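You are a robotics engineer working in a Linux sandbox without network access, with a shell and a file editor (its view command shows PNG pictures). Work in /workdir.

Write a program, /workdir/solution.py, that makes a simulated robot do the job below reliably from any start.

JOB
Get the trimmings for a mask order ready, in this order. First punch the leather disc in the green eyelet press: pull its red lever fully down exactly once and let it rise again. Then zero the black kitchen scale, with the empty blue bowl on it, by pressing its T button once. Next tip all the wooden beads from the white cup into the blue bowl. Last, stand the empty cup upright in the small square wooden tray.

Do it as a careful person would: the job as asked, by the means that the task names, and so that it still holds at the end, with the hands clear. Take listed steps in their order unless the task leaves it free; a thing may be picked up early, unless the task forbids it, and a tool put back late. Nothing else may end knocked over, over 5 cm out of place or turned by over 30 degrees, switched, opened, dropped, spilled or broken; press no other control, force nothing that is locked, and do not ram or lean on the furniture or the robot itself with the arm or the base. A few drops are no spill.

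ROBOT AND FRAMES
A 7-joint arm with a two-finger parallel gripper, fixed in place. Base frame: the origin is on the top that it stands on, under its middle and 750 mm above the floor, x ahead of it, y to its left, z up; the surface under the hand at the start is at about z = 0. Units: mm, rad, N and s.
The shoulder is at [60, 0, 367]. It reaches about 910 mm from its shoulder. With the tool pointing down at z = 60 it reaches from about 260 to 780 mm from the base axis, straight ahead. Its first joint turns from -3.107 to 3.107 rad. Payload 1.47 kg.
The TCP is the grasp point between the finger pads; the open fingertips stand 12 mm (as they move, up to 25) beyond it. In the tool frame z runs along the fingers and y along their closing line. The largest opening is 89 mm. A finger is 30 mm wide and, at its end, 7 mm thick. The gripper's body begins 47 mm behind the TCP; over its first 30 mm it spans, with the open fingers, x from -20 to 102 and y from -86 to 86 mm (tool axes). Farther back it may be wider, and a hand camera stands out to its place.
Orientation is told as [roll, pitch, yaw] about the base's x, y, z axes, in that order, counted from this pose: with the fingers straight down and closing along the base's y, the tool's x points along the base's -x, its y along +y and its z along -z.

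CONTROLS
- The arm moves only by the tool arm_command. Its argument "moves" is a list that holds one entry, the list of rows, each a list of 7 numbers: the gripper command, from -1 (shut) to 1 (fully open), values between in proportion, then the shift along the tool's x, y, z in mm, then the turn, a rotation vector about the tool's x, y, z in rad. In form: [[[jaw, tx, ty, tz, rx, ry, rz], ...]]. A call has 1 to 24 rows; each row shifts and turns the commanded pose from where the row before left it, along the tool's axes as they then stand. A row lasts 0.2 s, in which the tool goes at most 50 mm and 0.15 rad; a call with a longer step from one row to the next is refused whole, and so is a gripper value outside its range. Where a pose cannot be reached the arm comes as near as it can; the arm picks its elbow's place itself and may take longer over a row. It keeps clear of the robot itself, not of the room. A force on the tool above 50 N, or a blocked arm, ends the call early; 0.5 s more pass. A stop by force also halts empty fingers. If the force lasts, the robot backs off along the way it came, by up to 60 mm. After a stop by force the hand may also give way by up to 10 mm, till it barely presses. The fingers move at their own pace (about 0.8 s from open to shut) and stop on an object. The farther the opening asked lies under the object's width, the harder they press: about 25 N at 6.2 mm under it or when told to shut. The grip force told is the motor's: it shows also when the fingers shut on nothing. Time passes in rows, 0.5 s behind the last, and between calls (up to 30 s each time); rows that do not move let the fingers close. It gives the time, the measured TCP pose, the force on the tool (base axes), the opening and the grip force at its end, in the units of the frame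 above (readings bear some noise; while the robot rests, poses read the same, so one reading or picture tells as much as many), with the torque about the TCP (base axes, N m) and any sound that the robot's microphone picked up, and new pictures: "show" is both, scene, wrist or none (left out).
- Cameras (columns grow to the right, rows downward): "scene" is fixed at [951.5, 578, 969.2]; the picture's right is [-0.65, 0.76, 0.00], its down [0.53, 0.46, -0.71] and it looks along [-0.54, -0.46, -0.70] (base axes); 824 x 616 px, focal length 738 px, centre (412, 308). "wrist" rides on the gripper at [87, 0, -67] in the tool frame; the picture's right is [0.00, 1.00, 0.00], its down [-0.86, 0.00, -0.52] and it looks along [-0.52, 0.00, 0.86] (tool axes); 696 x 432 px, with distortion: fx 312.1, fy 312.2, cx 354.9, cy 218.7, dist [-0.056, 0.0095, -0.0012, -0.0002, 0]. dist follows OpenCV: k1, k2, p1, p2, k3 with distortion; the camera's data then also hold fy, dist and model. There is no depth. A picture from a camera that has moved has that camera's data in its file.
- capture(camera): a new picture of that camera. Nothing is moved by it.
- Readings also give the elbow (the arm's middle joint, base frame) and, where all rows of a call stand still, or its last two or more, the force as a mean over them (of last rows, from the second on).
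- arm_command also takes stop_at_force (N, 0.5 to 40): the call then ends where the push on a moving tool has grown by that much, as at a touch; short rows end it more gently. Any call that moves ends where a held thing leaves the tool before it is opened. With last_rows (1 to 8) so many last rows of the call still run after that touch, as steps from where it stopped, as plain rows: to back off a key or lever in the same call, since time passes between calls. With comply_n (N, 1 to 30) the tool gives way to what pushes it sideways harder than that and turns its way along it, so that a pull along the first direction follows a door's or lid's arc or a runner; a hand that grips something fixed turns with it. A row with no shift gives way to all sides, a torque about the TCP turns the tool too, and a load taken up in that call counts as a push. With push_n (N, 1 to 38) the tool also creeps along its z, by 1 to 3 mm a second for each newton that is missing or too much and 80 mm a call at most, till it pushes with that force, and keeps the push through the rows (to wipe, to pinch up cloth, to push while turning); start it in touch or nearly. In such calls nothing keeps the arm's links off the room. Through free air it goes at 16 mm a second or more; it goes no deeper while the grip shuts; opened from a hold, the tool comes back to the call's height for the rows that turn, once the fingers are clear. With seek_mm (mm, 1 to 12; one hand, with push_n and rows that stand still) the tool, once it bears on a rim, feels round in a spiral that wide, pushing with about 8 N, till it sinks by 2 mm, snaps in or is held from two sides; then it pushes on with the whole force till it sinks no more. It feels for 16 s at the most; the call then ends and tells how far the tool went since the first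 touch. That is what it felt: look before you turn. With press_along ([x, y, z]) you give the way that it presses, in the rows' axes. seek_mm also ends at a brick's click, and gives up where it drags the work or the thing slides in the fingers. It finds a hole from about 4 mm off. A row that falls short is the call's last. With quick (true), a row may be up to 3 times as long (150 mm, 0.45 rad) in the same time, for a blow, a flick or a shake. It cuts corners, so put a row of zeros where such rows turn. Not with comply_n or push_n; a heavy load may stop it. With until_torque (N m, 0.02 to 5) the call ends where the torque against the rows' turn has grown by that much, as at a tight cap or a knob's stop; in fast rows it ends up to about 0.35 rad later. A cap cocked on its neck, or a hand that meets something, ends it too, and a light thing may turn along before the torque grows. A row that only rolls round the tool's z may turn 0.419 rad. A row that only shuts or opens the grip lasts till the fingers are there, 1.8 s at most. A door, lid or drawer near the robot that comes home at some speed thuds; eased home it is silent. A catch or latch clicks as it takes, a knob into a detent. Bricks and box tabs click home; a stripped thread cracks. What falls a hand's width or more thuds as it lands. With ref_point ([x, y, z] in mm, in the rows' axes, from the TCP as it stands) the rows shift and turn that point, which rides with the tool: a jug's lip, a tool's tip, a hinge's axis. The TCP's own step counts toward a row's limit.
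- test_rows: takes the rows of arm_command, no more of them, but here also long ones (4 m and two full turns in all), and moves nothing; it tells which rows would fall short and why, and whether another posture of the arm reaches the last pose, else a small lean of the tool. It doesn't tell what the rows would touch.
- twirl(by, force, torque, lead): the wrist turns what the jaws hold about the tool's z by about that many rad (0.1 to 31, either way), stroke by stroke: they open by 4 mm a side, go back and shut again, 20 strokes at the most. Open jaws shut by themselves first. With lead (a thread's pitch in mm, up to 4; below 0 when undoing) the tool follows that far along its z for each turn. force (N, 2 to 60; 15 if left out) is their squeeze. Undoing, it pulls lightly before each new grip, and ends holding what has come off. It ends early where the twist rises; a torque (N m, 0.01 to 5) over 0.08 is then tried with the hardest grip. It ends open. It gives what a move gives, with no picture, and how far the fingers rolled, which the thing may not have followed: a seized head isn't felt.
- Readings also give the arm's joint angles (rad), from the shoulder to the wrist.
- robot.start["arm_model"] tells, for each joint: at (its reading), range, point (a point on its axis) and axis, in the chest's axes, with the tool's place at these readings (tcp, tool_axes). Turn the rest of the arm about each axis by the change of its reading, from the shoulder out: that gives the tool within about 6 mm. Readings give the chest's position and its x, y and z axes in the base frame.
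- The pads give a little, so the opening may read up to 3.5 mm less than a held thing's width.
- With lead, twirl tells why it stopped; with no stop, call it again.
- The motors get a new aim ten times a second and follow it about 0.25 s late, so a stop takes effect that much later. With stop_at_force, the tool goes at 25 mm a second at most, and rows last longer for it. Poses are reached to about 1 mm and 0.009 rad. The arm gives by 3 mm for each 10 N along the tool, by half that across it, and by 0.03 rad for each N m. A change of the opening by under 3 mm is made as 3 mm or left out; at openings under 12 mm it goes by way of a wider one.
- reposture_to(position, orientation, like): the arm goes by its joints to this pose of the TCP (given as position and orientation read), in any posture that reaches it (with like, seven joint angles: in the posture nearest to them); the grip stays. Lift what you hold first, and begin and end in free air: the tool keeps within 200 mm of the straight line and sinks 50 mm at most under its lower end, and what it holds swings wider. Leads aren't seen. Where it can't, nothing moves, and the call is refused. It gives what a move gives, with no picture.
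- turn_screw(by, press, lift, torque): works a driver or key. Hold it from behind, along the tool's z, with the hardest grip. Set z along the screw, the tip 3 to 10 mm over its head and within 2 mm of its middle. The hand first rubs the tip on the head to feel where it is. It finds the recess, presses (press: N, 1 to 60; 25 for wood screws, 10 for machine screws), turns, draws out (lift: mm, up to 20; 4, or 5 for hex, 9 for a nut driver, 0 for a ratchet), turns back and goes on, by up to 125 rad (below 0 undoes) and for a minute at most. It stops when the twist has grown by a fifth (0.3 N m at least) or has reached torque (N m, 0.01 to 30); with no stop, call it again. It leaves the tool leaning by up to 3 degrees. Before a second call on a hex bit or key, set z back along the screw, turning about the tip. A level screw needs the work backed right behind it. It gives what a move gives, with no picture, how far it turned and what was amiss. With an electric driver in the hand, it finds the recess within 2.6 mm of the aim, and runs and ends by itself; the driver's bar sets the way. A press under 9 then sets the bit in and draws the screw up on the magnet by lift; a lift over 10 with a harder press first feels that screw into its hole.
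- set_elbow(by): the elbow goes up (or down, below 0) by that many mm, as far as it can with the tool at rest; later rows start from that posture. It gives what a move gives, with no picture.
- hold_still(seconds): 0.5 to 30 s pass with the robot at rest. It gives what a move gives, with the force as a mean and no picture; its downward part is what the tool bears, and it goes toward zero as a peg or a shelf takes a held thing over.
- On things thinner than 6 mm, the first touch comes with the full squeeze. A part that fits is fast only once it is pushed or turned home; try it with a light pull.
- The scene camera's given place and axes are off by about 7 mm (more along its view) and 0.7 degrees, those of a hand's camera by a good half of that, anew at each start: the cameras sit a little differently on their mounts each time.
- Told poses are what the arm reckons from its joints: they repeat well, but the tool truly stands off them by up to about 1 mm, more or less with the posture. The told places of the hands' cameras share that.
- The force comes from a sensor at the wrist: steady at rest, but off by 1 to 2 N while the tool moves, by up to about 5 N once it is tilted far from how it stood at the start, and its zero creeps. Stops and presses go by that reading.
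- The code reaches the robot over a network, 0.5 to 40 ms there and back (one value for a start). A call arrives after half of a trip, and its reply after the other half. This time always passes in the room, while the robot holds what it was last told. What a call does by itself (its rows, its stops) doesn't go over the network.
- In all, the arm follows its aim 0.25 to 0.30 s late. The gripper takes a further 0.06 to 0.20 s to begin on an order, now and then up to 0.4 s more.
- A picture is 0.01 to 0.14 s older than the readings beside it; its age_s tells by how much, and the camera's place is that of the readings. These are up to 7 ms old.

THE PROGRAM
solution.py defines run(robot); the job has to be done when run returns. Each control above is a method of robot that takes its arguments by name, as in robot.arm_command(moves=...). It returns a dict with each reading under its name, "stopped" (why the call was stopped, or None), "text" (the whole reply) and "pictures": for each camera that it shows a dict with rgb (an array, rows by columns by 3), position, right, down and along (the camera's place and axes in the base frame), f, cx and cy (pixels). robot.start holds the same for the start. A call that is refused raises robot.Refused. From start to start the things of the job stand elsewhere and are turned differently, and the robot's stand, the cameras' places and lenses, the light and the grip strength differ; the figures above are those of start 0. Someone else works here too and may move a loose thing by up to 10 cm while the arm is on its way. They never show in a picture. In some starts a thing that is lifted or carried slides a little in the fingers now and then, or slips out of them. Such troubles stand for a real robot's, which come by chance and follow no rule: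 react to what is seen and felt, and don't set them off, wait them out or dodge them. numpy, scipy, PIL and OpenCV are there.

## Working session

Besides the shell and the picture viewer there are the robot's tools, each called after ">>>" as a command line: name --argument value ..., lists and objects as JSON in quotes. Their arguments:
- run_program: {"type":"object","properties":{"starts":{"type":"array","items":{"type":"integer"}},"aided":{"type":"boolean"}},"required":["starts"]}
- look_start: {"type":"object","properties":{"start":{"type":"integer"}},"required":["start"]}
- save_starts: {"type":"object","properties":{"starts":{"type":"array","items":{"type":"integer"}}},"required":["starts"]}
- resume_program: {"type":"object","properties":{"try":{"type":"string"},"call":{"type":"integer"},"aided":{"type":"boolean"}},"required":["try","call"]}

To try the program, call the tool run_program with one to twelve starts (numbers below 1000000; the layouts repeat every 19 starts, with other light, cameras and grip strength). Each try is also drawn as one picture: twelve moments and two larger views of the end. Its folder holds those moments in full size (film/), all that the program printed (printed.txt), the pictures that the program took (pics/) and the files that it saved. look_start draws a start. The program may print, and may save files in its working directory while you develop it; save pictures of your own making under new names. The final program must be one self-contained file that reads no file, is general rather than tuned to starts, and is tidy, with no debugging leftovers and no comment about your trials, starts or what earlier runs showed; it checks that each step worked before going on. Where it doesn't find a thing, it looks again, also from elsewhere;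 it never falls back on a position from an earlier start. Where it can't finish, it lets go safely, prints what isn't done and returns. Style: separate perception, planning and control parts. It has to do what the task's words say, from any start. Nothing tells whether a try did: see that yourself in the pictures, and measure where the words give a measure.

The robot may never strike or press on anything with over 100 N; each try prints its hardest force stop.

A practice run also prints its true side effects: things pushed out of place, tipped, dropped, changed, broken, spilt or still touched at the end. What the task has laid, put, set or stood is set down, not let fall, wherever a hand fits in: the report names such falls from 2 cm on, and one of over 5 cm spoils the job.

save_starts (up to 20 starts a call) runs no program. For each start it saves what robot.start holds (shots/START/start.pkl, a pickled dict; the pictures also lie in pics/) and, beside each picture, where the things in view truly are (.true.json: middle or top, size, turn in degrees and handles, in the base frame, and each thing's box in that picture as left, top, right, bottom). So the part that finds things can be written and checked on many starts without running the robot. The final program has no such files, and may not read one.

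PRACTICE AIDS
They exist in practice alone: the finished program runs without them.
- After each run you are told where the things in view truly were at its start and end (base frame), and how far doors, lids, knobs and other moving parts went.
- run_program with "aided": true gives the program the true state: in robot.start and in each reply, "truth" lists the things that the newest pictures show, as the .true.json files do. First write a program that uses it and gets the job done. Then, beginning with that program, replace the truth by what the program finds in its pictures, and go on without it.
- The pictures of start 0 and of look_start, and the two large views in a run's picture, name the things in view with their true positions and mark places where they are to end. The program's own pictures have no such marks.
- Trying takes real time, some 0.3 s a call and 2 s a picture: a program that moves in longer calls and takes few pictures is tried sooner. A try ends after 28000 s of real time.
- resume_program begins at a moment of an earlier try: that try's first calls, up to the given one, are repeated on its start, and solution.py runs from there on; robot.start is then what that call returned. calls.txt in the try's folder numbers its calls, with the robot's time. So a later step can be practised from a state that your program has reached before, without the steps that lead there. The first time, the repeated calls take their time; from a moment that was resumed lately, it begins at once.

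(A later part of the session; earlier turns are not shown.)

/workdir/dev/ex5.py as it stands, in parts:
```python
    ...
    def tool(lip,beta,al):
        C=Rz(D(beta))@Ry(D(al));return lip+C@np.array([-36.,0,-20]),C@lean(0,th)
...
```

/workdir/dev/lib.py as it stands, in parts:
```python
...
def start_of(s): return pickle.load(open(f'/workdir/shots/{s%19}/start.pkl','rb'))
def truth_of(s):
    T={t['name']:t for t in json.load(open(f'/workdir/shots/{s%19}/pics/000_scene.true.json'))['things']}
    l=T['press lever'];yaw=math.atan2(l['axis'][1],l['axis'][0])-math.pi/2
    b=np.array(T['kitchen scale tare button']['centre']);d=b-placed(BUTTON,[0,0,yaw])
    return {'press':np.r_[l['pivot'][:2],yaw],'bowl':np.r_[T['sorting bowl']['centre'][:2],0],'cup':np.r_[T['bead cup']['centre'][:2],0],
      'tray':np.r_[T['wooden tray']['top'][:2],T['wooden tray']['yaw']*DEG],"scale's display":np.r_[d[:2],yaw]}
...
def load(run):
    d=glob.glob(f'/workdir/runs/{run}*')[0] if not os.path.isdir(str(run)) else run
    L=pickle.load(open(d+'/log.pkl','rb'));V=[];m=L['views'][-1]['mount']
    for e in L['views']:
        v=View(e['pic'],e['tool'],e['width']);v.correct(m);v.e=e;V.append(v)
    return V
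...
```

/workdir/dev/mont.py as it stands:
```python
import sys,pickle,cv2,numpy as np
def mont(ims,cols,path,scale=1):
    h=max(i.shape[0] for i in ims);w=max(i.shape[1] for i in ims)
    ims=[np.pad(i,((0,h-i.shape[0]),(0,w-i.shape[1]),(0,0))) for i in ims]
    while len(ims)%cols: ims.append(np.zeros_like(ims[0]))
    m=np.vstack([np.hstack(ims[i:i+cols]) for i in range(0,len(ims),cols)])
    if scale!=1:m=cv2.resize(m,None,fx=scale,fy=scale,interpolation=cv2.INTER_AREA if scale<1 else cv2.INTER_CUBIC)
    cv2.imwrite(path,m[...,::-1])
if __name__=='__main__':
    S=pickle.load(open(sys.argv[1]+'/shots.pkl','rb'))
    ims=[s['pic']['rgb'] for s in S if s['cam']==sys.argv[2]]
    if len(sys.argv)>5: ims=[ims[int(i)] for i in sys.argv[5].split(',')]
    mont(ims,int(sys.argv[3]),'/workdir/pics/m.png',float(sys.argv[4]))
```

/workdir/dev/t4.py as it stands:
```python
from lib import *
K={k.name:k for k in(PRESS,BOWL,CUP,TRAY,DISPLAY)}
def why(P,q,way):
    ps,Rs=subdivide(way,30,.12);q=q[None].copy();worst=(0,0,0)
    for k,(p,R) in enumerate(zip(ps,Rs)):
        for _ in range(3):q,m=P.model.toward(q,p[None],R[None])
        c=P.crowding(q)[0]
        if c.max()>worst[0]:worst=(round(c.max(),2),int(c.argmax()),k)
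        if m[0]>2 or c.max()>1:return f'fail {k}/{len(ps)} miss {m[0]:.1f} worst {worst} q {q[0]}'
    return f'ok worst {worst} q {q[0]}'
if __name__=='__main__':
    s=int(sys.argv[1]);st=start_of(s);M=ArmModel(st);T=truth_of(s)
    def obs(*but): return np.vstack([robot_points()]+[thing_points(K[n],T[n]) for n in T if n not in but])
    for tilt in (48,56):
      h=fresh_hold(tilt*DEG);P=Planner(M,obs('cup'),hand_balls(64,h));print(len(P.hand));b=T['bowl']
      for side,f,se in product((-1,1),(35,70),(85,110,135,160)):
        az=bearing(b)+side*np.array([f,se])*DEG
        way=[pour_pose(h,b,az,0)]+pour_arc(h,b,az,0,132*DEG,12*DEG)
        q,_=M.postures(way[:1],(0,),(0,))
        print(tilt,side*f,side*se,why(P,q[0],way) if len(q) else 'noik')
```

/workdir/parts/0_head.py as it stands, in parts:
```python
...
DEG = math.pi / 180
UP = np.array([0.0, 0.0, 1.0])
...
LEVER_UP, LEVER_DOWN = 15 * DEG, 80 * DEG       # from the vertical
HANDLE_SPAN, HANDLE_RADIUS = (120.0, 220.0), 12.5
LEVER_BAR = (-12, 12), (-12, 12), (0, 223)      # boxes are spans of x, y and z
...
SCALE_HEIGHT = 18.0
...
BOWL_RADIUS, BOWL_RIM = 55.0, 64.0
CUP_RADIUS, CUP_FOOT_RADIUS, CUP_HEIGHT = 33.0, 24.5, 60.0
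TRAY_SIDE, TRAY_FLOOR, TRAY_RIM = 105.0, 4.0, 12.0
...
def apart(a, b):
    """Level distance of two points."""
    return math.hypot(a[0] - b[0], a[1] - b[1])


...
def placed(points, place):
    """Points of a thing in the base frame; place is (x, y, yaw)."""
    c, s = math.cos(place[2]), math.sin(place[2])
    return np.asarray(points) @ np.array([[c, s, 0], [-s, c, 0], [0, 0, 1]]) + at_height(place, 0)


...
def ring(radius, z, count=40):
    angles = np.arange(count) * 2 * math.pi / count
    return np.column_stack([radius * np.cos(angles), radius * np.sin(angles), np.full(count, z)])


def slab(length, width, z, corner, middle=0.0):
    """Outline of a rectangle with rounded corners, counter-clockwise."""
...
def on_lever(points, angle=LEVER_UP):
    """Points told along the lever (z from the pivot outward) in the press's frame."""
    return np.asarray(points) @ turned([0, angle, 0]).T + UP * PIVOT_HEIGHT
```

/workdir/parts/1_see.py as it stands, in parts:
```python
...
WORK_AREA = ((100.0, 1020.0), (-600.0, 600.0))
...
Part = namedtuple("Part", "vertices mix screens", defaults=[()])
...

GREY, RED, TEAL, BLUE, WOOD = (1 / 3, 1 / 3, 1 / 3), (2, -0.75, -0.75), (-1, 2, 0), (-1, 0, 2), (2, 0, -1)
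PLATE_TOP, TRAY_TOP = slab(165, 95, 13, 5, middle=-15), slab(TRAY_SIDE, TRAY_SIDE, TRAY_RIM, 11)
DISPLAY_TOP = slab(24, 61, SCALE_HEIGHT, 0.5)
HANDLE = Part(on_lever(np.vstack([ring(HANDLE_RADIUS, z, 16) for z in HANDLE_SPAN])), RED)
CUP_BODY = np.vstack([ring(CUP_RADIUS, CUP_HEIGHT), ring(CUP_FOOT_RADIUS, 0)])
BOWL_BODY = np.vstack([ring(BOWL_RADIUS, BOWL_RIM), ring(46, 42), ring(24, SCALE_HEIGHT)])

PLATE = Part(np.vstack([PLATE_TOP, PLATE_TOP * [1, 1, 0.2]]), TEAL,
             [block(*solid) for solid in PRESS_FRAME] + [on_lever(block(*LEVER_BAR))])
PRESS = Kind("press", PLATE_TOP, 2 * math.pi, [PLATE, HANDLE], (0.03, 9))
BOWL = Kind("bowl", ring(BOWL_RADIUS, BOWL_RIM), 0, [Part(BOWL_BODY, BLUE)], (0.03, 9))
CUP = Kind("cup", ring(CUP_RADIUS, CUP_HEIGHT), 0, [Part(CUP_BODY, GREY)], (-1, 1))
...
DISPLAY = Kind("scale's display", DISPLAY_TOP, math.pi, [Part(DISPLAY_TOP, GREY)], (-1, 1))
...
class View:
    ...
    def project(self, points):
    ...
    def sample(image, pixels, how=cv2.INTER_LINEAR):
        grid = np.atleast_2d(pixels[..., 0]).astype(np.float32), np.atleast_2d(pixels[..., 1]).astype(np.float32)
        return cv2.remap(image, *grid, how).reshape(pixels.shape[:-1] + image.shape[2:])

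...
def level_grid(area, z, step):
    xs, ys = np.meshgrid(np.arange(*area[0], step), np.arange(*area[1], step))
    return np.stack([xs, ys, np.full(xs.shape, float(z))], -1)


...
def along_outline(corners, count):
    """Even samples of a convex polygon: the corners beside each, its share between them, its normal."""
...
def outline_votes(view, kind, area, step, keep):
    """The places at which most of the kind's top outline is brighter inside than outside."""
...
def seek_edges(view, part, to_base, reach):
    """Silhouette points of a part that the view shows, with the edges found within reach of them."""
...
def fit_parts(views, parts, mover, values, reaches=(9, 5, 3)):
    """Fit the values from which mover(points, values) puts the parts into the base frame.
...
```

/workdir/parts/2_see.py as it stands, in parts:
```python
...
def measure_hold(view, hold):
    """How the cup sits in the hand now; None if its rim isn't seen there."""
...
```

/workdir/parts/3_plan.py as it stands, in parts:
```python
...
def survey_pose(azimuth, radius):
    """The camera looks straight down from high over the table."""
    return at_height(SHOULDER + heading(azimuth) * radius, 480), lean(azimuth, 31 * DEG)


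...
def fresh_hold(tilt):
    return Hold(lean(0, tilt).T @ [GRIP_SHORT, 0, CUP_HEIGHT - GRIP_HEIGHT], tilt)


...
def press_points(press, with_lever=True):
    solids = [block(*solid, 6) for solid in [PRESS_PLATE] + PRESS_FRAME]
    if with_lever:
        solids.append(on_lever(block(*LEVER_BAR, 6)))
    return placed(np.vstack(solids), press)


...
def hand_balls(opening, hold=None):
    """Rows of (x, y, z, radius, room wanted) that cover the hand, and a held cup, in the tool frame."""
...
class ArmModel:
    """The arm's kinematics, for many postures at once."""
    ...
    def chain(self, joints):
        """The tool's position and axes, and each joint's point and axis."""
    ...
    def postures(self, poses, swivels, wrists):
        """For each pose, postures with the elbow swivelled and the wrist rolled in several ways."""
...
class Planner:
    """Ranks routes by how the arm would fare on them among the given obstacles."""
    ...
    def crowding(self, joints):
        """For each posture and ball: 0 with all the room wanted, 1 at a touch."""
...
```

```bash
cd /workdir/runs; for s in 6 7; do echo == $s; sed -n '/grip plan/,$p' 008_start$s/events.txt | cut -c1-260; tail -5 008_start$s/calls.txt | cut -c1-250; done; echo; grep -A14 'plan from_gate<approach' 008_start13/events.txt | head -24 | cut -c1-200; grep -h 'touch<zero' 008_*/events.txt | cut -c1-150
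```

```text
== 6
  grip plan (np.float64(0.51), array([135.,  56.]), array([-1.11,  1.15,  1.95,  2.11, -0.08,  1.35, -1.32]), array([-0.89,  1.42,  1.  ,  2.25, -0.6 ,  0.81, -1.78])) 10.5
  plan from_here<from_here<rise<enter<take_cup<pour 3 of 3 (np.float64(0.1), np.float64(0.0), None, array([ 0.25,  0.05, -0.13,  1.82,  0.02,  0.78, -0.01]))
  move go<rise<enter<take_cup<pour t 123.0 p [655.   68.1 448.9] q [ 0.22  0.04 -0.11  1.83  0.02  0.78 -0.02] F [-0.3, 0.0, -0.5] w 0.0   
  move go<enter<take_cup<pour t 128.9 p [320.5 257.4 109.4] q [-0.97  1.33  1.16  2.33 -0.52  0.88 -1.71] F [-0.1, -0.3, -2.8] w 88.7   
  view 23 look<look<take_cup<pour
  note cup [316.54 259.5   -0.12]
  move go<take_cup<pour t 130.1 p [320.4 257.3  84.2] q [-0.94  1.36  1.1   2.31 -0.55  0.85 -1.74] F [0.1, -0.8, -2.7] w 88.7   
  move touch<take_cup<pour t 132.5 p [319.3 257.1  39.2] q [-0.88  1.42  1.    2.25 -0.59  0.81 -1.78] F [0.1, -0.9, -2.5] w 88.7 {'stop_at_force': 8}  
  view 24 look<look<take_cup<pour
  move go<take_cup<pour t 134.2 p [319.5 257.6 110.2] q [-0.97  1.32  1.16  2.34 -0.51  0.87 -1.71] F [0.1, -0.8, -2.3] w 88.7   
  plan from_here<from_here<rise<look_around<seek<take_cup<pour 3 of 3 (np.float64(0.12), np.float64(0.0), None, array([-1.11,  1.14,  1.95,  2.11, -0.07,  1.35, -1.33]))
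  move go<rise<look_around<seek<take_cup<pour t 137.6 p [330.5 266.7 449.1] q [-1.11  1.15  1.95  2.11 -0.09  1.35 -1.32] F [0.4, -0.8, -2.7] w 88.7   
  view 25 look<look<look_around<seek<take_cup<pour
  view 26 look<look<look_around<seek<take_cup<pour
  view 27 look<look<look_around<seek<take_cup<pour
  view 28 look<look<look_around<seek<take_cup<pour
  view 29 look<look<look_around<seek<take_cup<pour
  note cup [316.97 259.67  -0.01]
  grip plan (np.float64(0.51), array([135.,  56.]), array([-1.11,  1.14,  1.95,  2.11, -0.08,  1.35, -1.32]), array([-0.89,  1.42,  1.  ,  2.25, -0.6 ,  0.81, -1.78])) 10.3
  move go<enter<take_cup<pour t 168.5 p [318.4 256.9 109.9] q [-0.98  1.33  1.16  2.34 -0.52  0.89 -1.71] F [0.0, -0.9, -2.7] w 88.7   
  view 30 look<look<take_cup<pour
  note cup [317.59 258.94  -0.08]
  move go<take_cup<pour t 169.8 p [319.2 255.5  85.5] q [-0.95  1.35  1.1   2.31 -0.55  0.86 -1.74] F [0.4, -1.2, -2.7] w 88.7   
  move touch<take_cup<pour t 172.2 p [319.6 256.2  40.9] q [-0.89  1.41  1.    2.25 -0.59  0.81 -1.78] F [0.1, -0.5, -2.3] w 88.7 {'stop_at_force': 8}  
  view 31 look<look<take_cup<pour
  move go<take_cup<pour t 173.7 p [318.7 256.2 110.6] q [-0.98  1.32  1.16  2.34 -0.51  0.88 -1.71] F [0.1, -0.8, -2.4] w 88.7   
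  plan from_here<from_here<rise<look_around<seek<take_cup<pour 3 of 3 (np.float64(0.12), np.float64(0.0), None, array([-1.11,  1.13,  1.95,  2.11, -0.07,  1.35, -1.33]))
  move go<rise<look_around<seek<take_cup<pour t 176.4 p [328.8 267.8 450.8] q [-1.1   1.15  1.95  2.11 -0.08  1.35 -1.31] F [-0.3, -0.7, -2.6] w 88.7   
  view 32 look<look<look_around<seek<take_cup<pour
  view 33 look<look<look_around<seek<take_cup<pour
  view 34 look<look<look_around<seek<take_cup<pour
  view 35 look<look<look_around<seek<take_cup<pour
  view 36 look<look<look_around<seek<take_cup<pour
  note cup [317.19 259.46  -0.01]
  grip plan (np.float64(0.51), array([135.,  56.]), array([-1.11,  1.14,  1.95,  2.11, -0.08,  1.35, -1.32]), array([-0.89,  1.42,  1.  ,  2.25, -0.6 ,  0.81, -1.78])) 9.9
  move go<enter<take_cup<pour t 207.4 p [319.1 258.4 108.9] q [-0.98  1.33  1.16  2.34 -0.52  0.87 -1.71] F [0.3, -0.7, -2.3] w 88.7   
  view 37 look<look<take_cup<pour
  note cup [316.53 259.31  -0.05]
  move go<take_cup<pour t 208.7 p [318.9 257.9  84.4] q [-0.95  1.36  1.1   2.32 -0.55  0.84 -1.74] F [0.3, -0.7, -2.6] w 88.7   
  move touch<take_cup<pour t 211.1 p [319.  258.9  40.1] q [-0.88  1.42  1.    2.25 -0.59  0.8  -1.78] F [0.3, -0.7, -2.5] w 88.7 {'stop_at_force': 8}  
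  view 38 look<look<take_cup<pour
  move go<take_cup<pour t 212.6 p [318.5 258.1 109.6] q [-0.98  1.32  1.16  2.35 -0.51  0.86 -1.72] F [0.5, -0.3, -2.5] w 88.7   
  plan from_here<from_here<rise<look_around<seek<take_cup<pour 3 of 3 (np.float64(0.12), np.float64(0.0), None, array([-1.11,  1.14,  1.95,  2.12, -0.07,  1.34, -1.33]))
  move go<rise<look_around<seek<take_cup<pour t 215.0 p [327.7 269.  450.5] q [-1.11  1.15  1.96  2.12 -0.09  1.34 -1.31] F [0.1, -0.5, -2.6] w 88.7   
  view 39 look<look<look_around<seek<take_cup<pour
  view 40 look<look<look_around<seek<take_cup<pour
  view 41 look<look<look_around<seek<take_cup<pour
  view 42 look<look<look_around<seek<take_cup<pour
  view 43 look<look<look_around<seek<take_cup<pour
  note cup [316.95 259.37  -0.04]
  grip plan (np.float64(0.51), array([135.,  56.]), array([-1.11,  1.14,  1.95,  2.11, -0.08,  1.35, -1.32]), array([-0.89,  1.42,  1.  ,  2.25, -0.6 ,  0.81, -1.78])) 10.5
  move go<enter<take_cup<pour t 247.1 p [319.  257.3 109.1] q [-0.98  1.33  1.16  2.34 -0.52  0.88 -1.71] F [0.4, -0.4, -2.5] w 88.7   
  view 44 look<look<take_cup<pour
  note cup [317.8  259.18  -0.03]
  move go<take_cup<pour t 248.5 p [319.8 257.8  85.1] q [-0.94  1.36  1.1   2.31 -0.55  0.85 -1.74] F [0.1, -0.8, -2.6] w 88.7   
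  move touch<take_cup<pour t 251.7 p [319.5 257.9  39.7] q [-0.88  1.42  1.    2.25 -0.59  0.81 -1.78] F [0.3, -0.7, -2.5] w 88.7 {'stop_at_force': 8}  
  view 45 look<look<take_cup<pour
  move go<take_cup<pour t 253.2 p [319.3 257.7 110.4] q [-0.97  1.32  1.16  2.34 -0.51  0.87 -1.71] F [0.3, -0.7, -2.5] w 88.7   
  plan from_here<from_here<rise<look_around<seek<take_cup<pour 3 of 3 (np.float64(0.12), np.float64(0.0), None, array([-1.11,  1.14,  1.95,  2.11, -0.07,  1.35, -1.33]))
  move go<rise<look_around<seek<take_cup<pour t 255.9 p [328.1 268.2 450.4] q [-1.11  1.15  1.95  2.12 -0.08  1.35 -1.31] F [0.1, -0.8, -2.8] w 88.7   
  view 46 look<look<look_around<seek<take_cup<pour
  view 47 look<look<look_around<seek<take_cup<pour
  view 48 look<look<look_around<seek<take_cup<pour
  view 49 look<look<look_around<seek<take_cup<pour
  view 50 look<look<look_around<seek<take_cup<pour
  note cup [317.34 259.38  -0.03]
  grip plan (np.float64(0.51), array([135.,  56.]), array([-1.11,  1.15,  1.95,  2.11, -0.08,  1.35, -1.32]), array([-0.89,  1.42,  1.  ,  2.25, -0.6 ,  0.81, -1.78])) 10.8
  move go<enter<take_cup<pour t 286.5 p [318.2 257.5 109.6] q [-0.98  1.34  1.16  2.34 -0.53  0.89 -1.71] F [0.1, -0.6, -3.1] w 88.7   
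  view 51 look<look<take_cup<pour
  note cup [317.56 259.17  -0.09]
  move go<take_cup<pour t 287.7 p [317.9 257.3  84.6] q [-0.95  1.37  1.1   2.31 -0.56  0.86 -1.73] F [0.6, -0.4, -2.8] w 88.7   
  move touch<take_cup<pour t 290.1 p [317.8 257.5  40.1] q [-0.89  1.42  1.    2.25 -0.6   0.81 -1.78] F [0.3, -0.9, -2.6] w 88.7 {'stop_at_force': 8}  
  view 52 look<look<take_cup<pour
  move go<take_cup<pour t 291.6 p [317.5 256.8 110.2] q [-0.98  1.33  1.16  2.35 -0.52  0.88 -1.71] F [0.2, -0.7, -2.7] w 88.7   
  plan from_here<from_here<rise<look_around<seek<take_cup<pour 3 of 3 (np.float64(0.12), np.float64(0.0), None, array([-1.11,  1.14,  1.95,  2.11, -0.07,  1.35, -1.32]))
  move go<rise<look_around<seek<take_cup<pour t 294.2 p [328.4 267.3 451. ] q [-1.11  1.15  1.95  2.11 -0.08  1.35 -1.32] F [0.4, -0.8, -2.4] w 88.7   
SETBACK the arm was blocked; the commanded pose is now the measured one
137 290.1 s arm_command
138 290.1 s capture
139 291.6 s arm_command
140 294.2 s arm_command
141 296.2 s reposture_to
== 7
  grip plan (np.float64(0.47), array([135.,  56.]), array([-1.18,  0.94,  2.03,  2.25,  0.15,  1.18, -1.42]), array([-0.74,  1.16,  0.88,  2.51, -0.26,  0.5 , -2.02])) 6.4
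  plan from_here<from_here<rise<enter<take_cup<pour 3 of 3 (np.float64(0.1), np.float64(0.0), None, array([ 0.16,  0.05,  0.02,  1.82, -0.01,  0.79,  0.01]))
  move go<rise<enter<take_cup<pour t 87.1 p [649.4 103.5 450.5] q [ 0.16  0.04  0.02  1.82 -0.03  0.79  0.01] F [0.1, -0.6, -0.2] w 0.0   
SETBACK the force on the tool passed its limit at 50 N (the readings are from after the stop); the commanded pose is now the measured one
33 74.8 s arm_command
34 78.3 s hold_still
35 78.3 s capture
36 87.1 s arm_command
37 89.4 s reposture_to

  plan from_gate<approach_button<zero_scale 35 of 45 (np.float64(0.17), np.float64(-21.574148348293637), array([-0.38, -0.25, -0.  ,  2.13,  0.  ,  0.77,  0.  ]), array([-0.38,  0.69,  0.  ,  2.21,  0
  move go<enter<approach_button<zero_scale t 64.1 p [ 535.9 -189.7  241.6] q [-0.36  0.05 -0.02  2.47 -0.01  0.13  0.  ] F [0.3, 0.2, 0.0] w 0.0   
  view 8 look<look<approach_button<zero_scale
  note bowl [ 530.31 -102.25   -0.42]
  plan from_here<from_here<rise<look_around<seek<approach_button<zero_scale 3 of 3 (np.float64(0.08), np.float64(0.0), None, array([-0.36, -0.25, -0.02,  2.13, -0.01,  0.77,  0.  ]))
  move go<rise<look_around<seek<approach_button<zero_scale t 66.4 p [ 535.7 -191.1  450.6] q [-0.35 -0.24 -0.03  2.13 -0.01  0.77  0.  ] F [0.4, 0.7, -0.4] w 0.0   
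  view 9 look<look<look_around<seek<approach_button<zero_scale
  view 10 look<look<look_around<seek<approach_button<zero_scale
  view 11 look<look<look_around<seek<approach_button<zero_scale
  view 12 look<look<look_around<seek<approach_button<zero_scale
  view 13 look<look<look_around<seek<approach_button<zero_scale
  note bowl [ 530.31 -102.14   -0.01]
  note scale's display [ 529.66 -207.63    4.71]
  plan from_gate<approach_button<zero_scale 35 of 45 (np.float64(0.17), np.float64(-21.603295205065002), array([-0.38, -0.25, -0.  ,  2.13,  0.  ,  0.77,  0.  ]), array([-0.38,  0.69,  0.  ,  2.21,  0
  move go<enter<approach_button<zero_scale t 82.0 p [ 536.1 -188.4  240.1] q [-0.37  0.05 -0.01  2.48  0.02  0.12 -0.01] F [0.3, -0.2, 0.8] w 0.0   
  view 14 look<look<approach_button<zero_scale
  note bowl [ 529.78 -102.23    0.01]
  plan from_here<from_here<rise<look_around<seek<approach_button<zero_scale 3 of 3 (np.float64(0.08), np.float64(0.0), None, array([-0.37, -0.25, -0.01,  2.13, -0.  ,  0.76,  0.  ]))
  move go<rise<look_around<seek<approach_button<zero_scale t 84.8 p [ 537.  -188.2  448.7] q [-0.36 -0.24 -0.02  2.13 -0.    0.76  0.01] F [0.1, 0.2, -0.1] w 0.0   
  view 15 look<look<look_around<seek<approach_button<zero_scale
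  view 16 look<look<look_around<seek<approach_button<zero_scale
  view 17 look<look<look_around<seek<approach_button<zero_scale
  view 18 look<look<look_around<seek<approach_button<zero_scale
  view 19 look<look<look_around<seek<approach_button<zero_scale
  move touch<zero_scale t 71.8 p [ 586.8 -206.6   47.6] q [-0.36  0.74 -0.02  2.19 -0.04 -0.28  0.04] F [-0.9, 0.8, 2.3] w 0.0 {'stop_at_force': 6.5} 
  move touch<zero_scale t 73.0 p [ 585.7 -221.2   46.3] q [-0.44  0.75  0.04  2.18  0.05 -0.28 -0.09] F [0.4, -0.6, 3.5] w 0.0 {'stop_at_force': 6.5} 
  move touch<zero_scale t 72.4 p [776.  127.1  46.9] q [ 0.17  1.07  0.01  1.46 -0.01  0.13 -0.  ] F [-2.9, -0.9, 4.8] w 0.0 {'stop_at_force': 6.5}  
  move touch<zero_scale t 72.2 p [808.6  90.8  46.7] q [ 0.12  1.15  0.    1.28  0.01  0.22 -0.02] F [-1.8, -1.3, 5.3] w 0.0 {'stop_at_force': 6.5}  
  move touch<zero_scale t 104.2 p [811.   89.4  46.5] q [ 0.16  1.16 -0.04  1.26  0.13  0.23 -0.09] F [-2.4, 0.1, 5.2] w 0.0 {'stop_at_force': 6.5}  
  move touch<zero_scale t 72.9 p [774.1 123.6  46.9] q [ 0.17  1.06 -0.    1.47 -0.04  0.13  0.03] F [-2.6, -0.5, 5.0] w 0.0 {'stop_at_force': 6.5}  
```

```bash
cd /workdir/dev; python3 -c "
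from lib import *
ims=[]
for r,idx in(('008_start3',[0,1,2,3]),('008_start11',[0,1,2,3]),('008_start13',[4,8,9,10])):
    V=load(r);ims+=[V[i].rgb.astype(np.uint8) for i in idx]
mont(ims,3,'../pics/m.png',.66)"
```

```text
(no output)
```

View /workdir/pics/m.png

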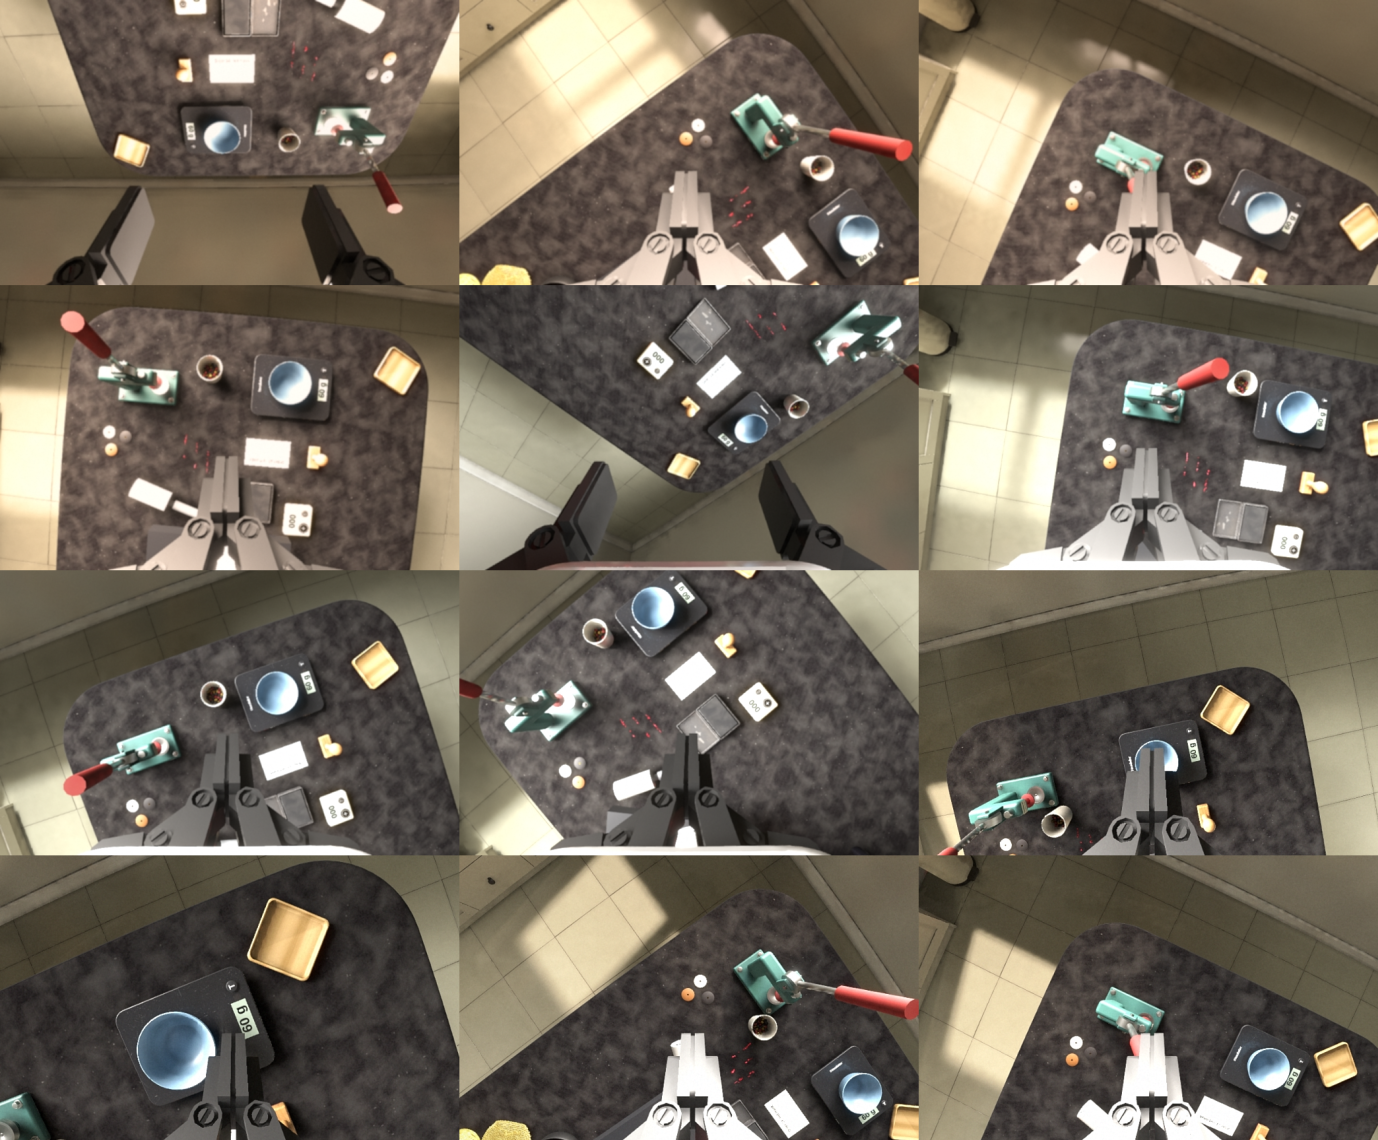

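```bash
cd /workdir/dev; tail -30 ../runs/008_start7/calls.txt | head -3; cat > t7.py <<'E'
from t4 import *
for s,a,b in((7,[0.16,0.04,0.02,1.82,-0.03,0.79,0.01],[-1.18,0.94,2.03,2.25,0.15,1.18,-1.42]),(6,[-1.11,1.15,1.95,2.11,-0.08,1.35,-1.32],None)):
    M=ArmModel(start_of(s));T=truth_of(s)
    if b is None:b=M.postures([survey_pose(.95,400)],[0],[0])[0][0]
    P=Planner(M,press_points(T['press']),hand_balls(0 if s==7 else 89))
    q=np.linspace(a,b,15);c=P.crowding(q);print(np.c_[M.chain(q)[0],c.max(1),c.argmax(1)])
for r,s in(('008_start3',3),('008_start11',11),('008_start1',1),('008_start2',2),('008_start6',6)):
    V=load(r)[:6];T=truth_of(s)
    print(s,fit_parts(V,PRESS.parts,placed,T['press']),T['press'],[fit_parts([v],PRESS.parts,placed,T['press'])[1] for v in V])
    print('  votes',[[np.round(p-T['press'],1).tolist() for p in outline_votes(v,PRESS,WORK_AREA,3,4) if apart(p,T['press'])<60] for v in V])
V=load('008_start3');T=truth_of(3);ims=[]
for v in V[:4]:
    im=cv2.resize(v.rgb.astype(np.uint8),None,fx=3,fy=3,interpolation=cv2.INTER_CUBIC)
    for part in PRESS.parts:
        pts,ed,n,_=seek_edges(v,part,lambda p:placed(p,T['press']),3)
        for p in v.project(placed(pts,T['press'])):cv2.circle(im,tuple(int(x) for x in p*3+1),1,(0,0,255),-1)
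        for p in ed:cv2.circle(im,tuple(int(x) for x in p*3+1),1,(255,255,0),-1)
    c=(v.project(placed(on_lever(UP*80),T['press']))*3).astype(int);x=np.clip(c[0]-330,0,im.shape[1]-660);y=np.clip(c[1]-240,0,im.shape[0]-480);ims.append(im[y:y+480,x:x+660])
V=load('008_start6');ims+=[V[24].rgb.astype(np.uint8),load('008_start17')[9].rgb.astype(np.uint8)]
mont(ims,2,'../pics/m.png',.95)
E
python3 t7.py
```

```text
8 10.9 s reposture_to
9 10.9 s capture
10 12.3 s reposture_to
[[649.17 103.31 452.71   0.     0.  ]
 [634.69 129.88 394.47   0.     0.  ]
 [613.39 154.75 341.55   0.     0.  ]
 [586.32 178.94 296.49   0.     0.  ]
 [554.98 203.12 261.29   0.     0.  ]
 [521.13 227.45 237.38   0.     0.  ]
 [486.54 251.57 225.52   0.     0.  ]
 [452.8  274.66 225.76   0.     0.  ]
 [421.08 295.54 237.49   0.     0.  ]
 [392.09 312.88 259.51   1.16  16.  ]
 [365.94 325.42 290.07   1.65  16.  ]
 [342.23 332.13 327.03   0.2   10.  ]
 [320.14 332.45 368.     0.     0.  ]
 [298.59 326.37 410.47   0.     0.  ]
 [276.5  314.49 451.95   0.     0.  ]]
[[330.75 266.5  450.45   0.     0.  ]
 [306.3  303.26 388.45   0.     0.  ]
 [281.73 323.02 330.04   0.     0.  ]
 [262.36 328.5  278.87   0.33  19.  ]
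 [251.63 324.02 238.04   0.69  19.  ]
 [250.71 314.63 209.95   0.65  20.  ]
 [258.57 305.02 196.12   0.2   20.  ]
 [272.46 298.75 197.11   0.     0.  ]
 [288.65 297.71 212.46   0.     0.  ]
 [303.28 301.93 240.77   0.     0.  ]
 [313.18 309.84 279.8    0.     0.  ]
 [316.55 318.8  326.65   0.     0.  ]
 [313.16 325.84 377.98   0.     0.  ]
 [304.37 328.48 430.25   0.     0.  ]
 [292.67 325.37 480.     0.     0.  ]]
3 (array([501.26, 271.28,  -1.59]), array([0.89, 0.48])) [500.   270.    -1.57] [array([0.92, 0.53]), array([1.  , 0.87]), array([0.56, 0.  ]), array([1.  , 0.43]), array([0.97, 0.08]), array([0.93, 0.  ])]
  votes [[[2.0, 0.0, 6.3], [2.0, 30.0, 3.1]], [[-1.0, 0.0, 6.3], [-1.0, 30.0, 3.1], [17.0, -27.0, 4.6]], [[2.0, 33.0, 3.1], [2.0, 3.0, 6.3]], [[2.0, -3.0, 6.3], [2.0, 27.0, 3.1]], [[2.0, 27.0, 3.1], [2.0, -3.0, 6.3]], [[2.0, 33.0, 3.1], [2.0, 3.0, 6.3]]]
11 (array([373.69, 403.87,  -0.81]), array([0.72, 0.47])) [375.   403.    -0.79] [array([0.92, 0.14]), array([0.75, 0.63]), array([1.  , 0.62]), array([0.95, 0.25]), array([0.56, 0.  ]), array([0.31, 0.  ])]
  votes [[[-23.0, 20.0, 3.2], [1.0, -1.0, 6.3]], [[-20.0, 20.0, 3.1], [1.0, 2.0, 6.3], [13.0, -13.0, 6.2]], [[-20.0, 20.0, 3.1], [1.0, -1.0, 6.2], [-41.0, 41.0, 3.1], [13.0, -16.0, 6.2]], [[-23.0, 20.0, 3.2], [1.0, -1.0, 6.3]], [], []]
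1 (array([500.5 , 270.41,  -1.59]), array([0.8 , 0.73])) [500.   270.    -1.57] [array([0.79, 0.75]), array([0.89, 0.92]), array([0.64, 0.  ]), array([0.92, 0.67]), array([0.9 , 0.08]), array([0.82, 0.  ])]
  votes [[[-1.0, 3.0, 6.3], [-1.0, 33.0, 3.1]], [[-1.0, 0.0, 6.3], [-1.0, 30.0, 3.1]], [[-1.0, 30.0, 3.1], [-1.0, 0.0, 6.3], [2.0, -24.0, 6.3], [2.0, 48.0, 3.1]], [[2.0, -3.0, 6.3], [2.0, 27.0, 3.1]], [[2.0, 27.0, 3.1], [2.0, -3.0, 6.3]], [[2.0, 33.0, 3.1], [2.0, 3.0, 6.3]]]
2 (array([375.23, 403.  ,  -0.79]), array([0.9 , 0.72])) [375.   403.    -0.79] [array([1.  , 0.82]), array([0.75, 0.75]), array([1. , 0.7]), array([0.92, 0.33]), array([0.53, 0.  ]), array([0.19, 0.  ])]
  votes [[[4.0, -1.0, 6.2], [-14.0, 20.0, 3.1], [19.0, 11.0, 6.5]], [[-20.0, 20.0, 3.2], [4.0, 2.0, 6.3]], [[-20.0, 20.0, 3.1], [1.0, -1.0, 6.2], [16.0, -16.0, 6.2]], [[-17.0, 17.0, 3.1], [4.0, -1.0, 6.2]], [[-14.0, 23.0, 3.1], [4.0, -1.0, 6.2]], []]
6 (array([411.77, 367.08,  -0.8 ]), array([0.72, 0.57])) [410.   368.    -0.79] [array([0.58, 0.  ]), array([0.94, 0.75]), array([1.  , 0.48]), array([0.86, 0.36]), array([0.61, 0.  ]), array([0.36, 0.  ])]
  votes [[], [[-19.0, 19.0, 3.2], [5.0, -2.0, 6.3], [20.0, -17.0, 6.3]], [[-16.0, 19.0, 3.1], [2.0, -2.0, 6.2]], [[-19.0, 16.0, 3.2], [2.0, -2.0, 6.3]], [], []]
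```

View /workdir/pics/m.png

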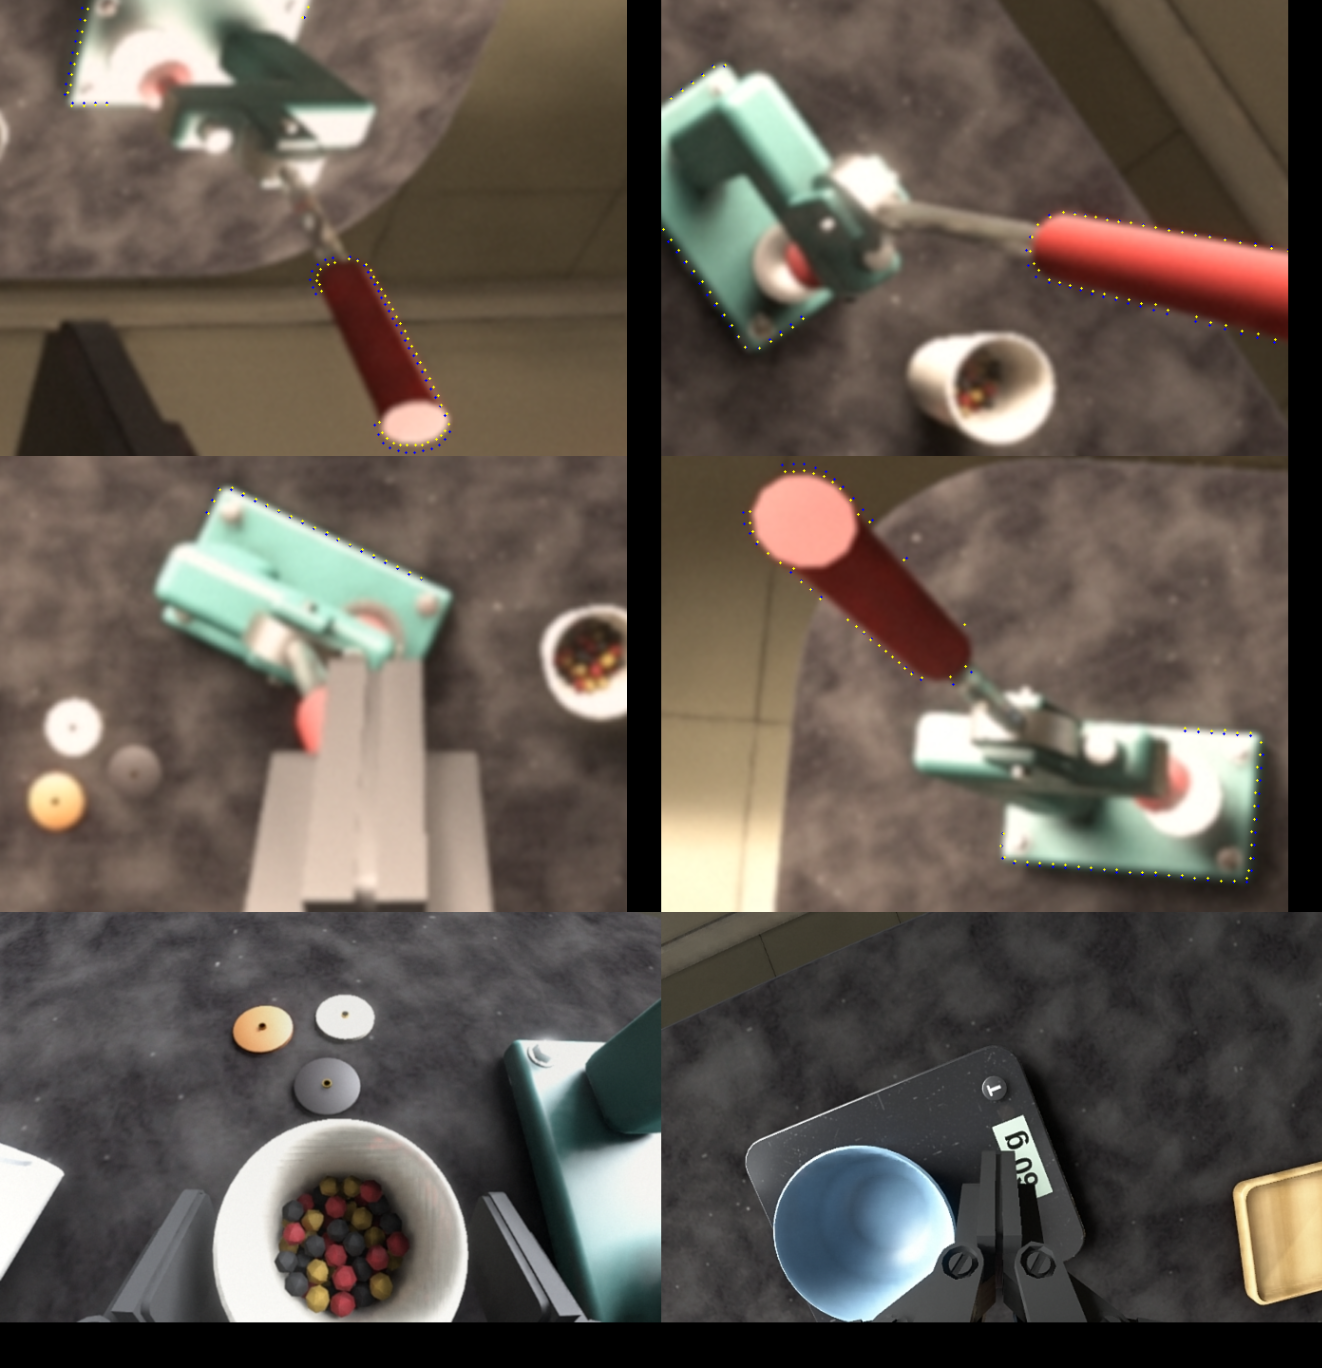

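```bash
cd /workdir/runs; ls 008_start7/film; python3 - <<'E'
import sys;sys.path.insert(0,'/workdir/dev')
from lib import *
ims=[cv2.imread(f'/workdir/runs/008_start{s}/film.png')[600:,:,::-1] for s in (7,6)]
mont(ims,1,'/workdir/pics/m.png',.9)
for s in (0,6,7):p=start_of(s)['pictures']['wrist'];print(p['f'],p['cx'],p['cy'])
V=load('008_start6');print(V[24].focal,V[24].e['mount'],measure_hold(V[24],fresh_hold(56*DEG)),fresh_hold(56*DEG),V[24].tool[1].T@(V[24].told[0]-V[24].tool[0]))
E
```

```text
00_0s.png
01_5s.png
02_11s.png
03_30s.png
04_38s.png
05_44s.png
06_61s.png
07_66s.png
08_73s.png
09_78s.png
10_87s.png
11_89s.png
312.1 354.9 218.7
312.1 354.9 218.7
312.1 354.9 218.7
[312.1 312.2] [-0.49 -1.68  9.6   0.49  3.85  6.21] Hold(rim=array([17.76,  0.61, -8.63]), tilt=0.9773843811168246) Hold(rim=array([18.26,  0.  , -8.7 ]), tilt=0.9773843811168246) [ 85.92   0.41 -67.35]
```

View /workdir/pics/m.png

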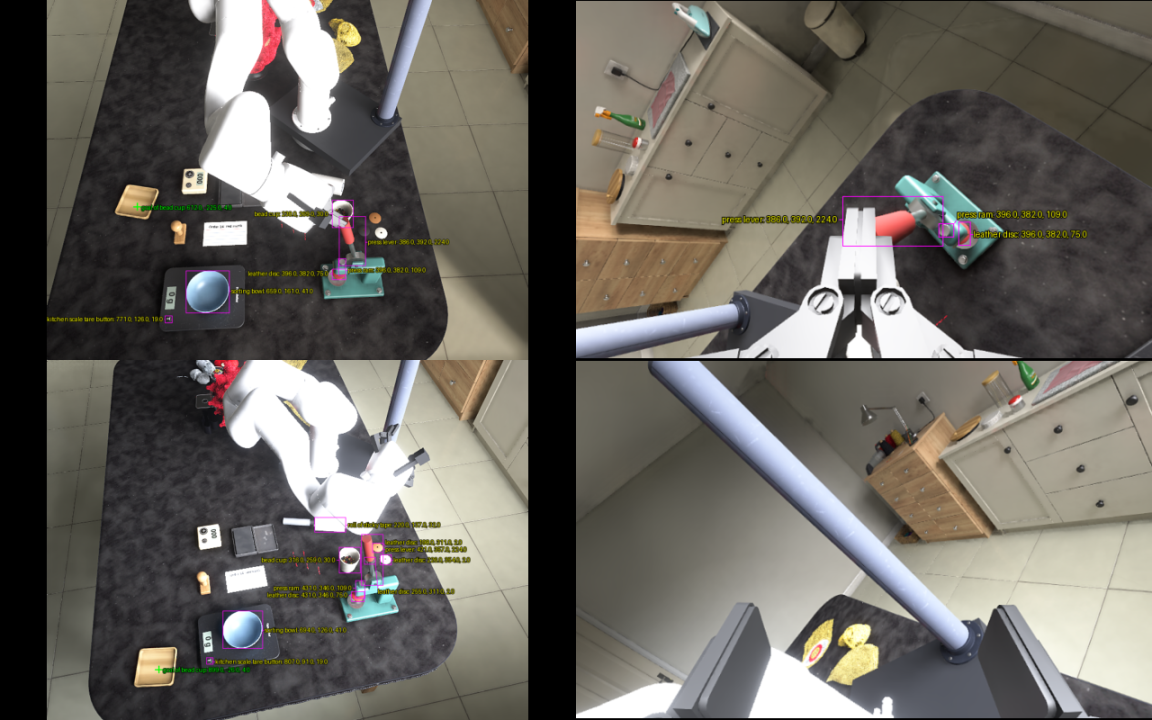

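```bash
cd /workdir; sed -i 's/(2, -0.75, -0.75)/(2, -2, 0)/' parts/1_see.py; cd dev; cat > t8.py <<'E'
from lib import *
D=[(load(f'008_start{s}'),truth_of(s),s) for s in (1,2,3,4,6,7,11,13,17)]
def cal(name,mk,x0,kind,mix,screens=(),sel=lambda V:V[:7]):
    x=np.array(x0,float)
    for reach in(5,3,3):
        F=[]
        for V,T,s in D:
            for v in sel(V):
                verts=mk(x);to=lambda p:placed(p,T[kind.name]);px=v.project(to(verts));hull=cv2.convexHull(px.astype(np.float32),returnPoints=False)[:,0]
                a,b,sh,_=along_outline(px[hull],60);allp=verts[hull[a]]*(1-sh)+verts[hull[b]]*sh
                pts,ed,n,_=seek_edges(v,Part(verts,mix,screens),to,reach)
                k=np.array([np.abs(allp-p).sum(1).argmin() for p in pts],int)
                if len(k):F.append((v,T[kind.name],hull[a][k],hull[b][k],sh[k],ed,n))
        f=lambda x:np.concatenate([np.sum((v.project(placed(w[a]*(1-sh)+w[b]*sh,pl))-ed)*n,1) for w in [mk(x)] for v,pl,a,b,sh,ed,n in F])
        x=least_squares(f,x,loss='cauchy').x
    print(name,x,np.percentile(abs(f(x)),[50,80,95]))
cal('handle',lambda x:on_lever(np.vstack([ring(x[0],z,16) for z in x[1:3]]),x[3]*DEG)+[0,x[4],0],[12.5,120,220,15,0],PRESS,RED)
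cal('plate',lambda x:np.vstack([slab(x[0],x[1],x[2],5,x[3]),slab(x[0],x[1],2.6,5,x[3])])+[0,x[4],0],[165,95,13,-15,0],PRESS,TEAL,PLATE.screens)
cal('display',lambda x:slab(x[0],x[1],x[4],.5,x[2])+[0,x[3],0],[24,61,0,0,18],DISPLAY,GREY,sel=lambda V:[v for v in V if 'scale' in v.e['who'] or 'survey' in v.e['who']])
cal('bowl',lambda x:np.vstack([ring(x[0],x[1]),ring(x[2],42),ring(x[3],18)]),[55,64,46,24],BOWL,BLUE,sel=lambda V:V[:10])
cal('cup',lambda x:np.vstack([ring(x[0],x[1]),ring(x[2],0)]),[33,60,24.5],CUP,GREY,sel=lambda V:V[:7]+[v for v in V if v.e['who'].startswith('look<look<take')][:2])
for V,T,s in D:print(s,V[-1].e['mount'])
E
python3 t8.py
```

```text
handle [ 11.67 120.77 215.85  15.14  -0.71] [0.54 1.11 1.61]
plate [161.65  94.92  13.66 -14.33   0.88] [0.51 1.26 2.25]
display [25.5  60.85  0.34 -0.13 18.79] [0.25 0.75 1.  ]
bowl [55.54 63.4  48.53 24.  ] [0.5  0.75 1.5 ]
cup [33.85 59.98 26.52] [0.28 0.74 1.49]
1 [-0.32  3.66  1.95  4.82 -6.47 -1.93]
2 [-2.24  1.36 -1.28  2.42 -6.32 -0.97]
3 [ 5.29 -0.31 -5.68 -1.95  1.61 -9.22]
4 [ -1.32   4.38  -1.66   6.41 -11.66  -6.3 ]
6 [-0.49 -1.68  9.6   0.49  3.85  6.21]
7 [ 5.44  3.9  -0.12 -1.92  2.75 -0.9 ]
11 [  4.53   5.04 -10.63  -0.17  -4.45  -6.83]
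13 [ 2.28 -3.87  1.12  2.43  4.12 -7.79]
17 [-0.32  3.66  1.95  4.82 -6.47 -1.93]
```

```bash
cd /workdir; python3 - <<'E'
s=open('dev/lib.py').read()
s=s.replace("d=glob.glob(f'/workdir/runs/{run}*')[0] if not os.path.isdir(str(run)) else run","d=f'/workdir/runs/{run}';d=d if os.path.isdir(d) else glob.glob(d+'*')[0]")
open('dev/lib.py','w').write(s)
s=open('parts/0_head.py').read()
s=s.replace("(120.0, 220.0), 12.5","(121.0, 216.0), 11.7").replace("33.0, 24.5, 60.0","33.0, 26.0, 60.0")
open('parts/0_head.py','w').write(s)
s=open('parts/1_see.py').read()
s=s.replace("slab(165, 95, 13, 5, middle=-15)","slab(162, 95, 13.5, 5, middle=-14.5)").replace("slab(24, 61, SCALE_HEIGHT, 0.5)","slab(25, 61, SCALE_HEIGHT + 0.5, 0.5)").replace("ring(46, 42)","ring(48, 42)")
open('parts/1_see.py','w').write(s)
E
cd dev; cat > t9.py <<'E'
from lib import *
ims=[]
for r,s in [('007_start0',0)]+[(f'008_start{s}',s) for s in (1,2,4,6,7,17)]:
    V=load(r);T=truth_of(s)
    for v in [v for v in V if 'zero_scale' in v.e['who']][-3:]:
        g=level_grid(((-18,18),(-36,72)),18.5,.3).transpose(1,0,2);g[...,2]=np.where(g[...,1]>40,21,18.5)
        ims.append(v.sample(v.rgb,v.project(placed(g,T[DISPLAY.name]))).astype(np.uint8))
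mont(ims,3,'../pics/m.png')
E
python3 t9.py
```

```text
(no output)
```

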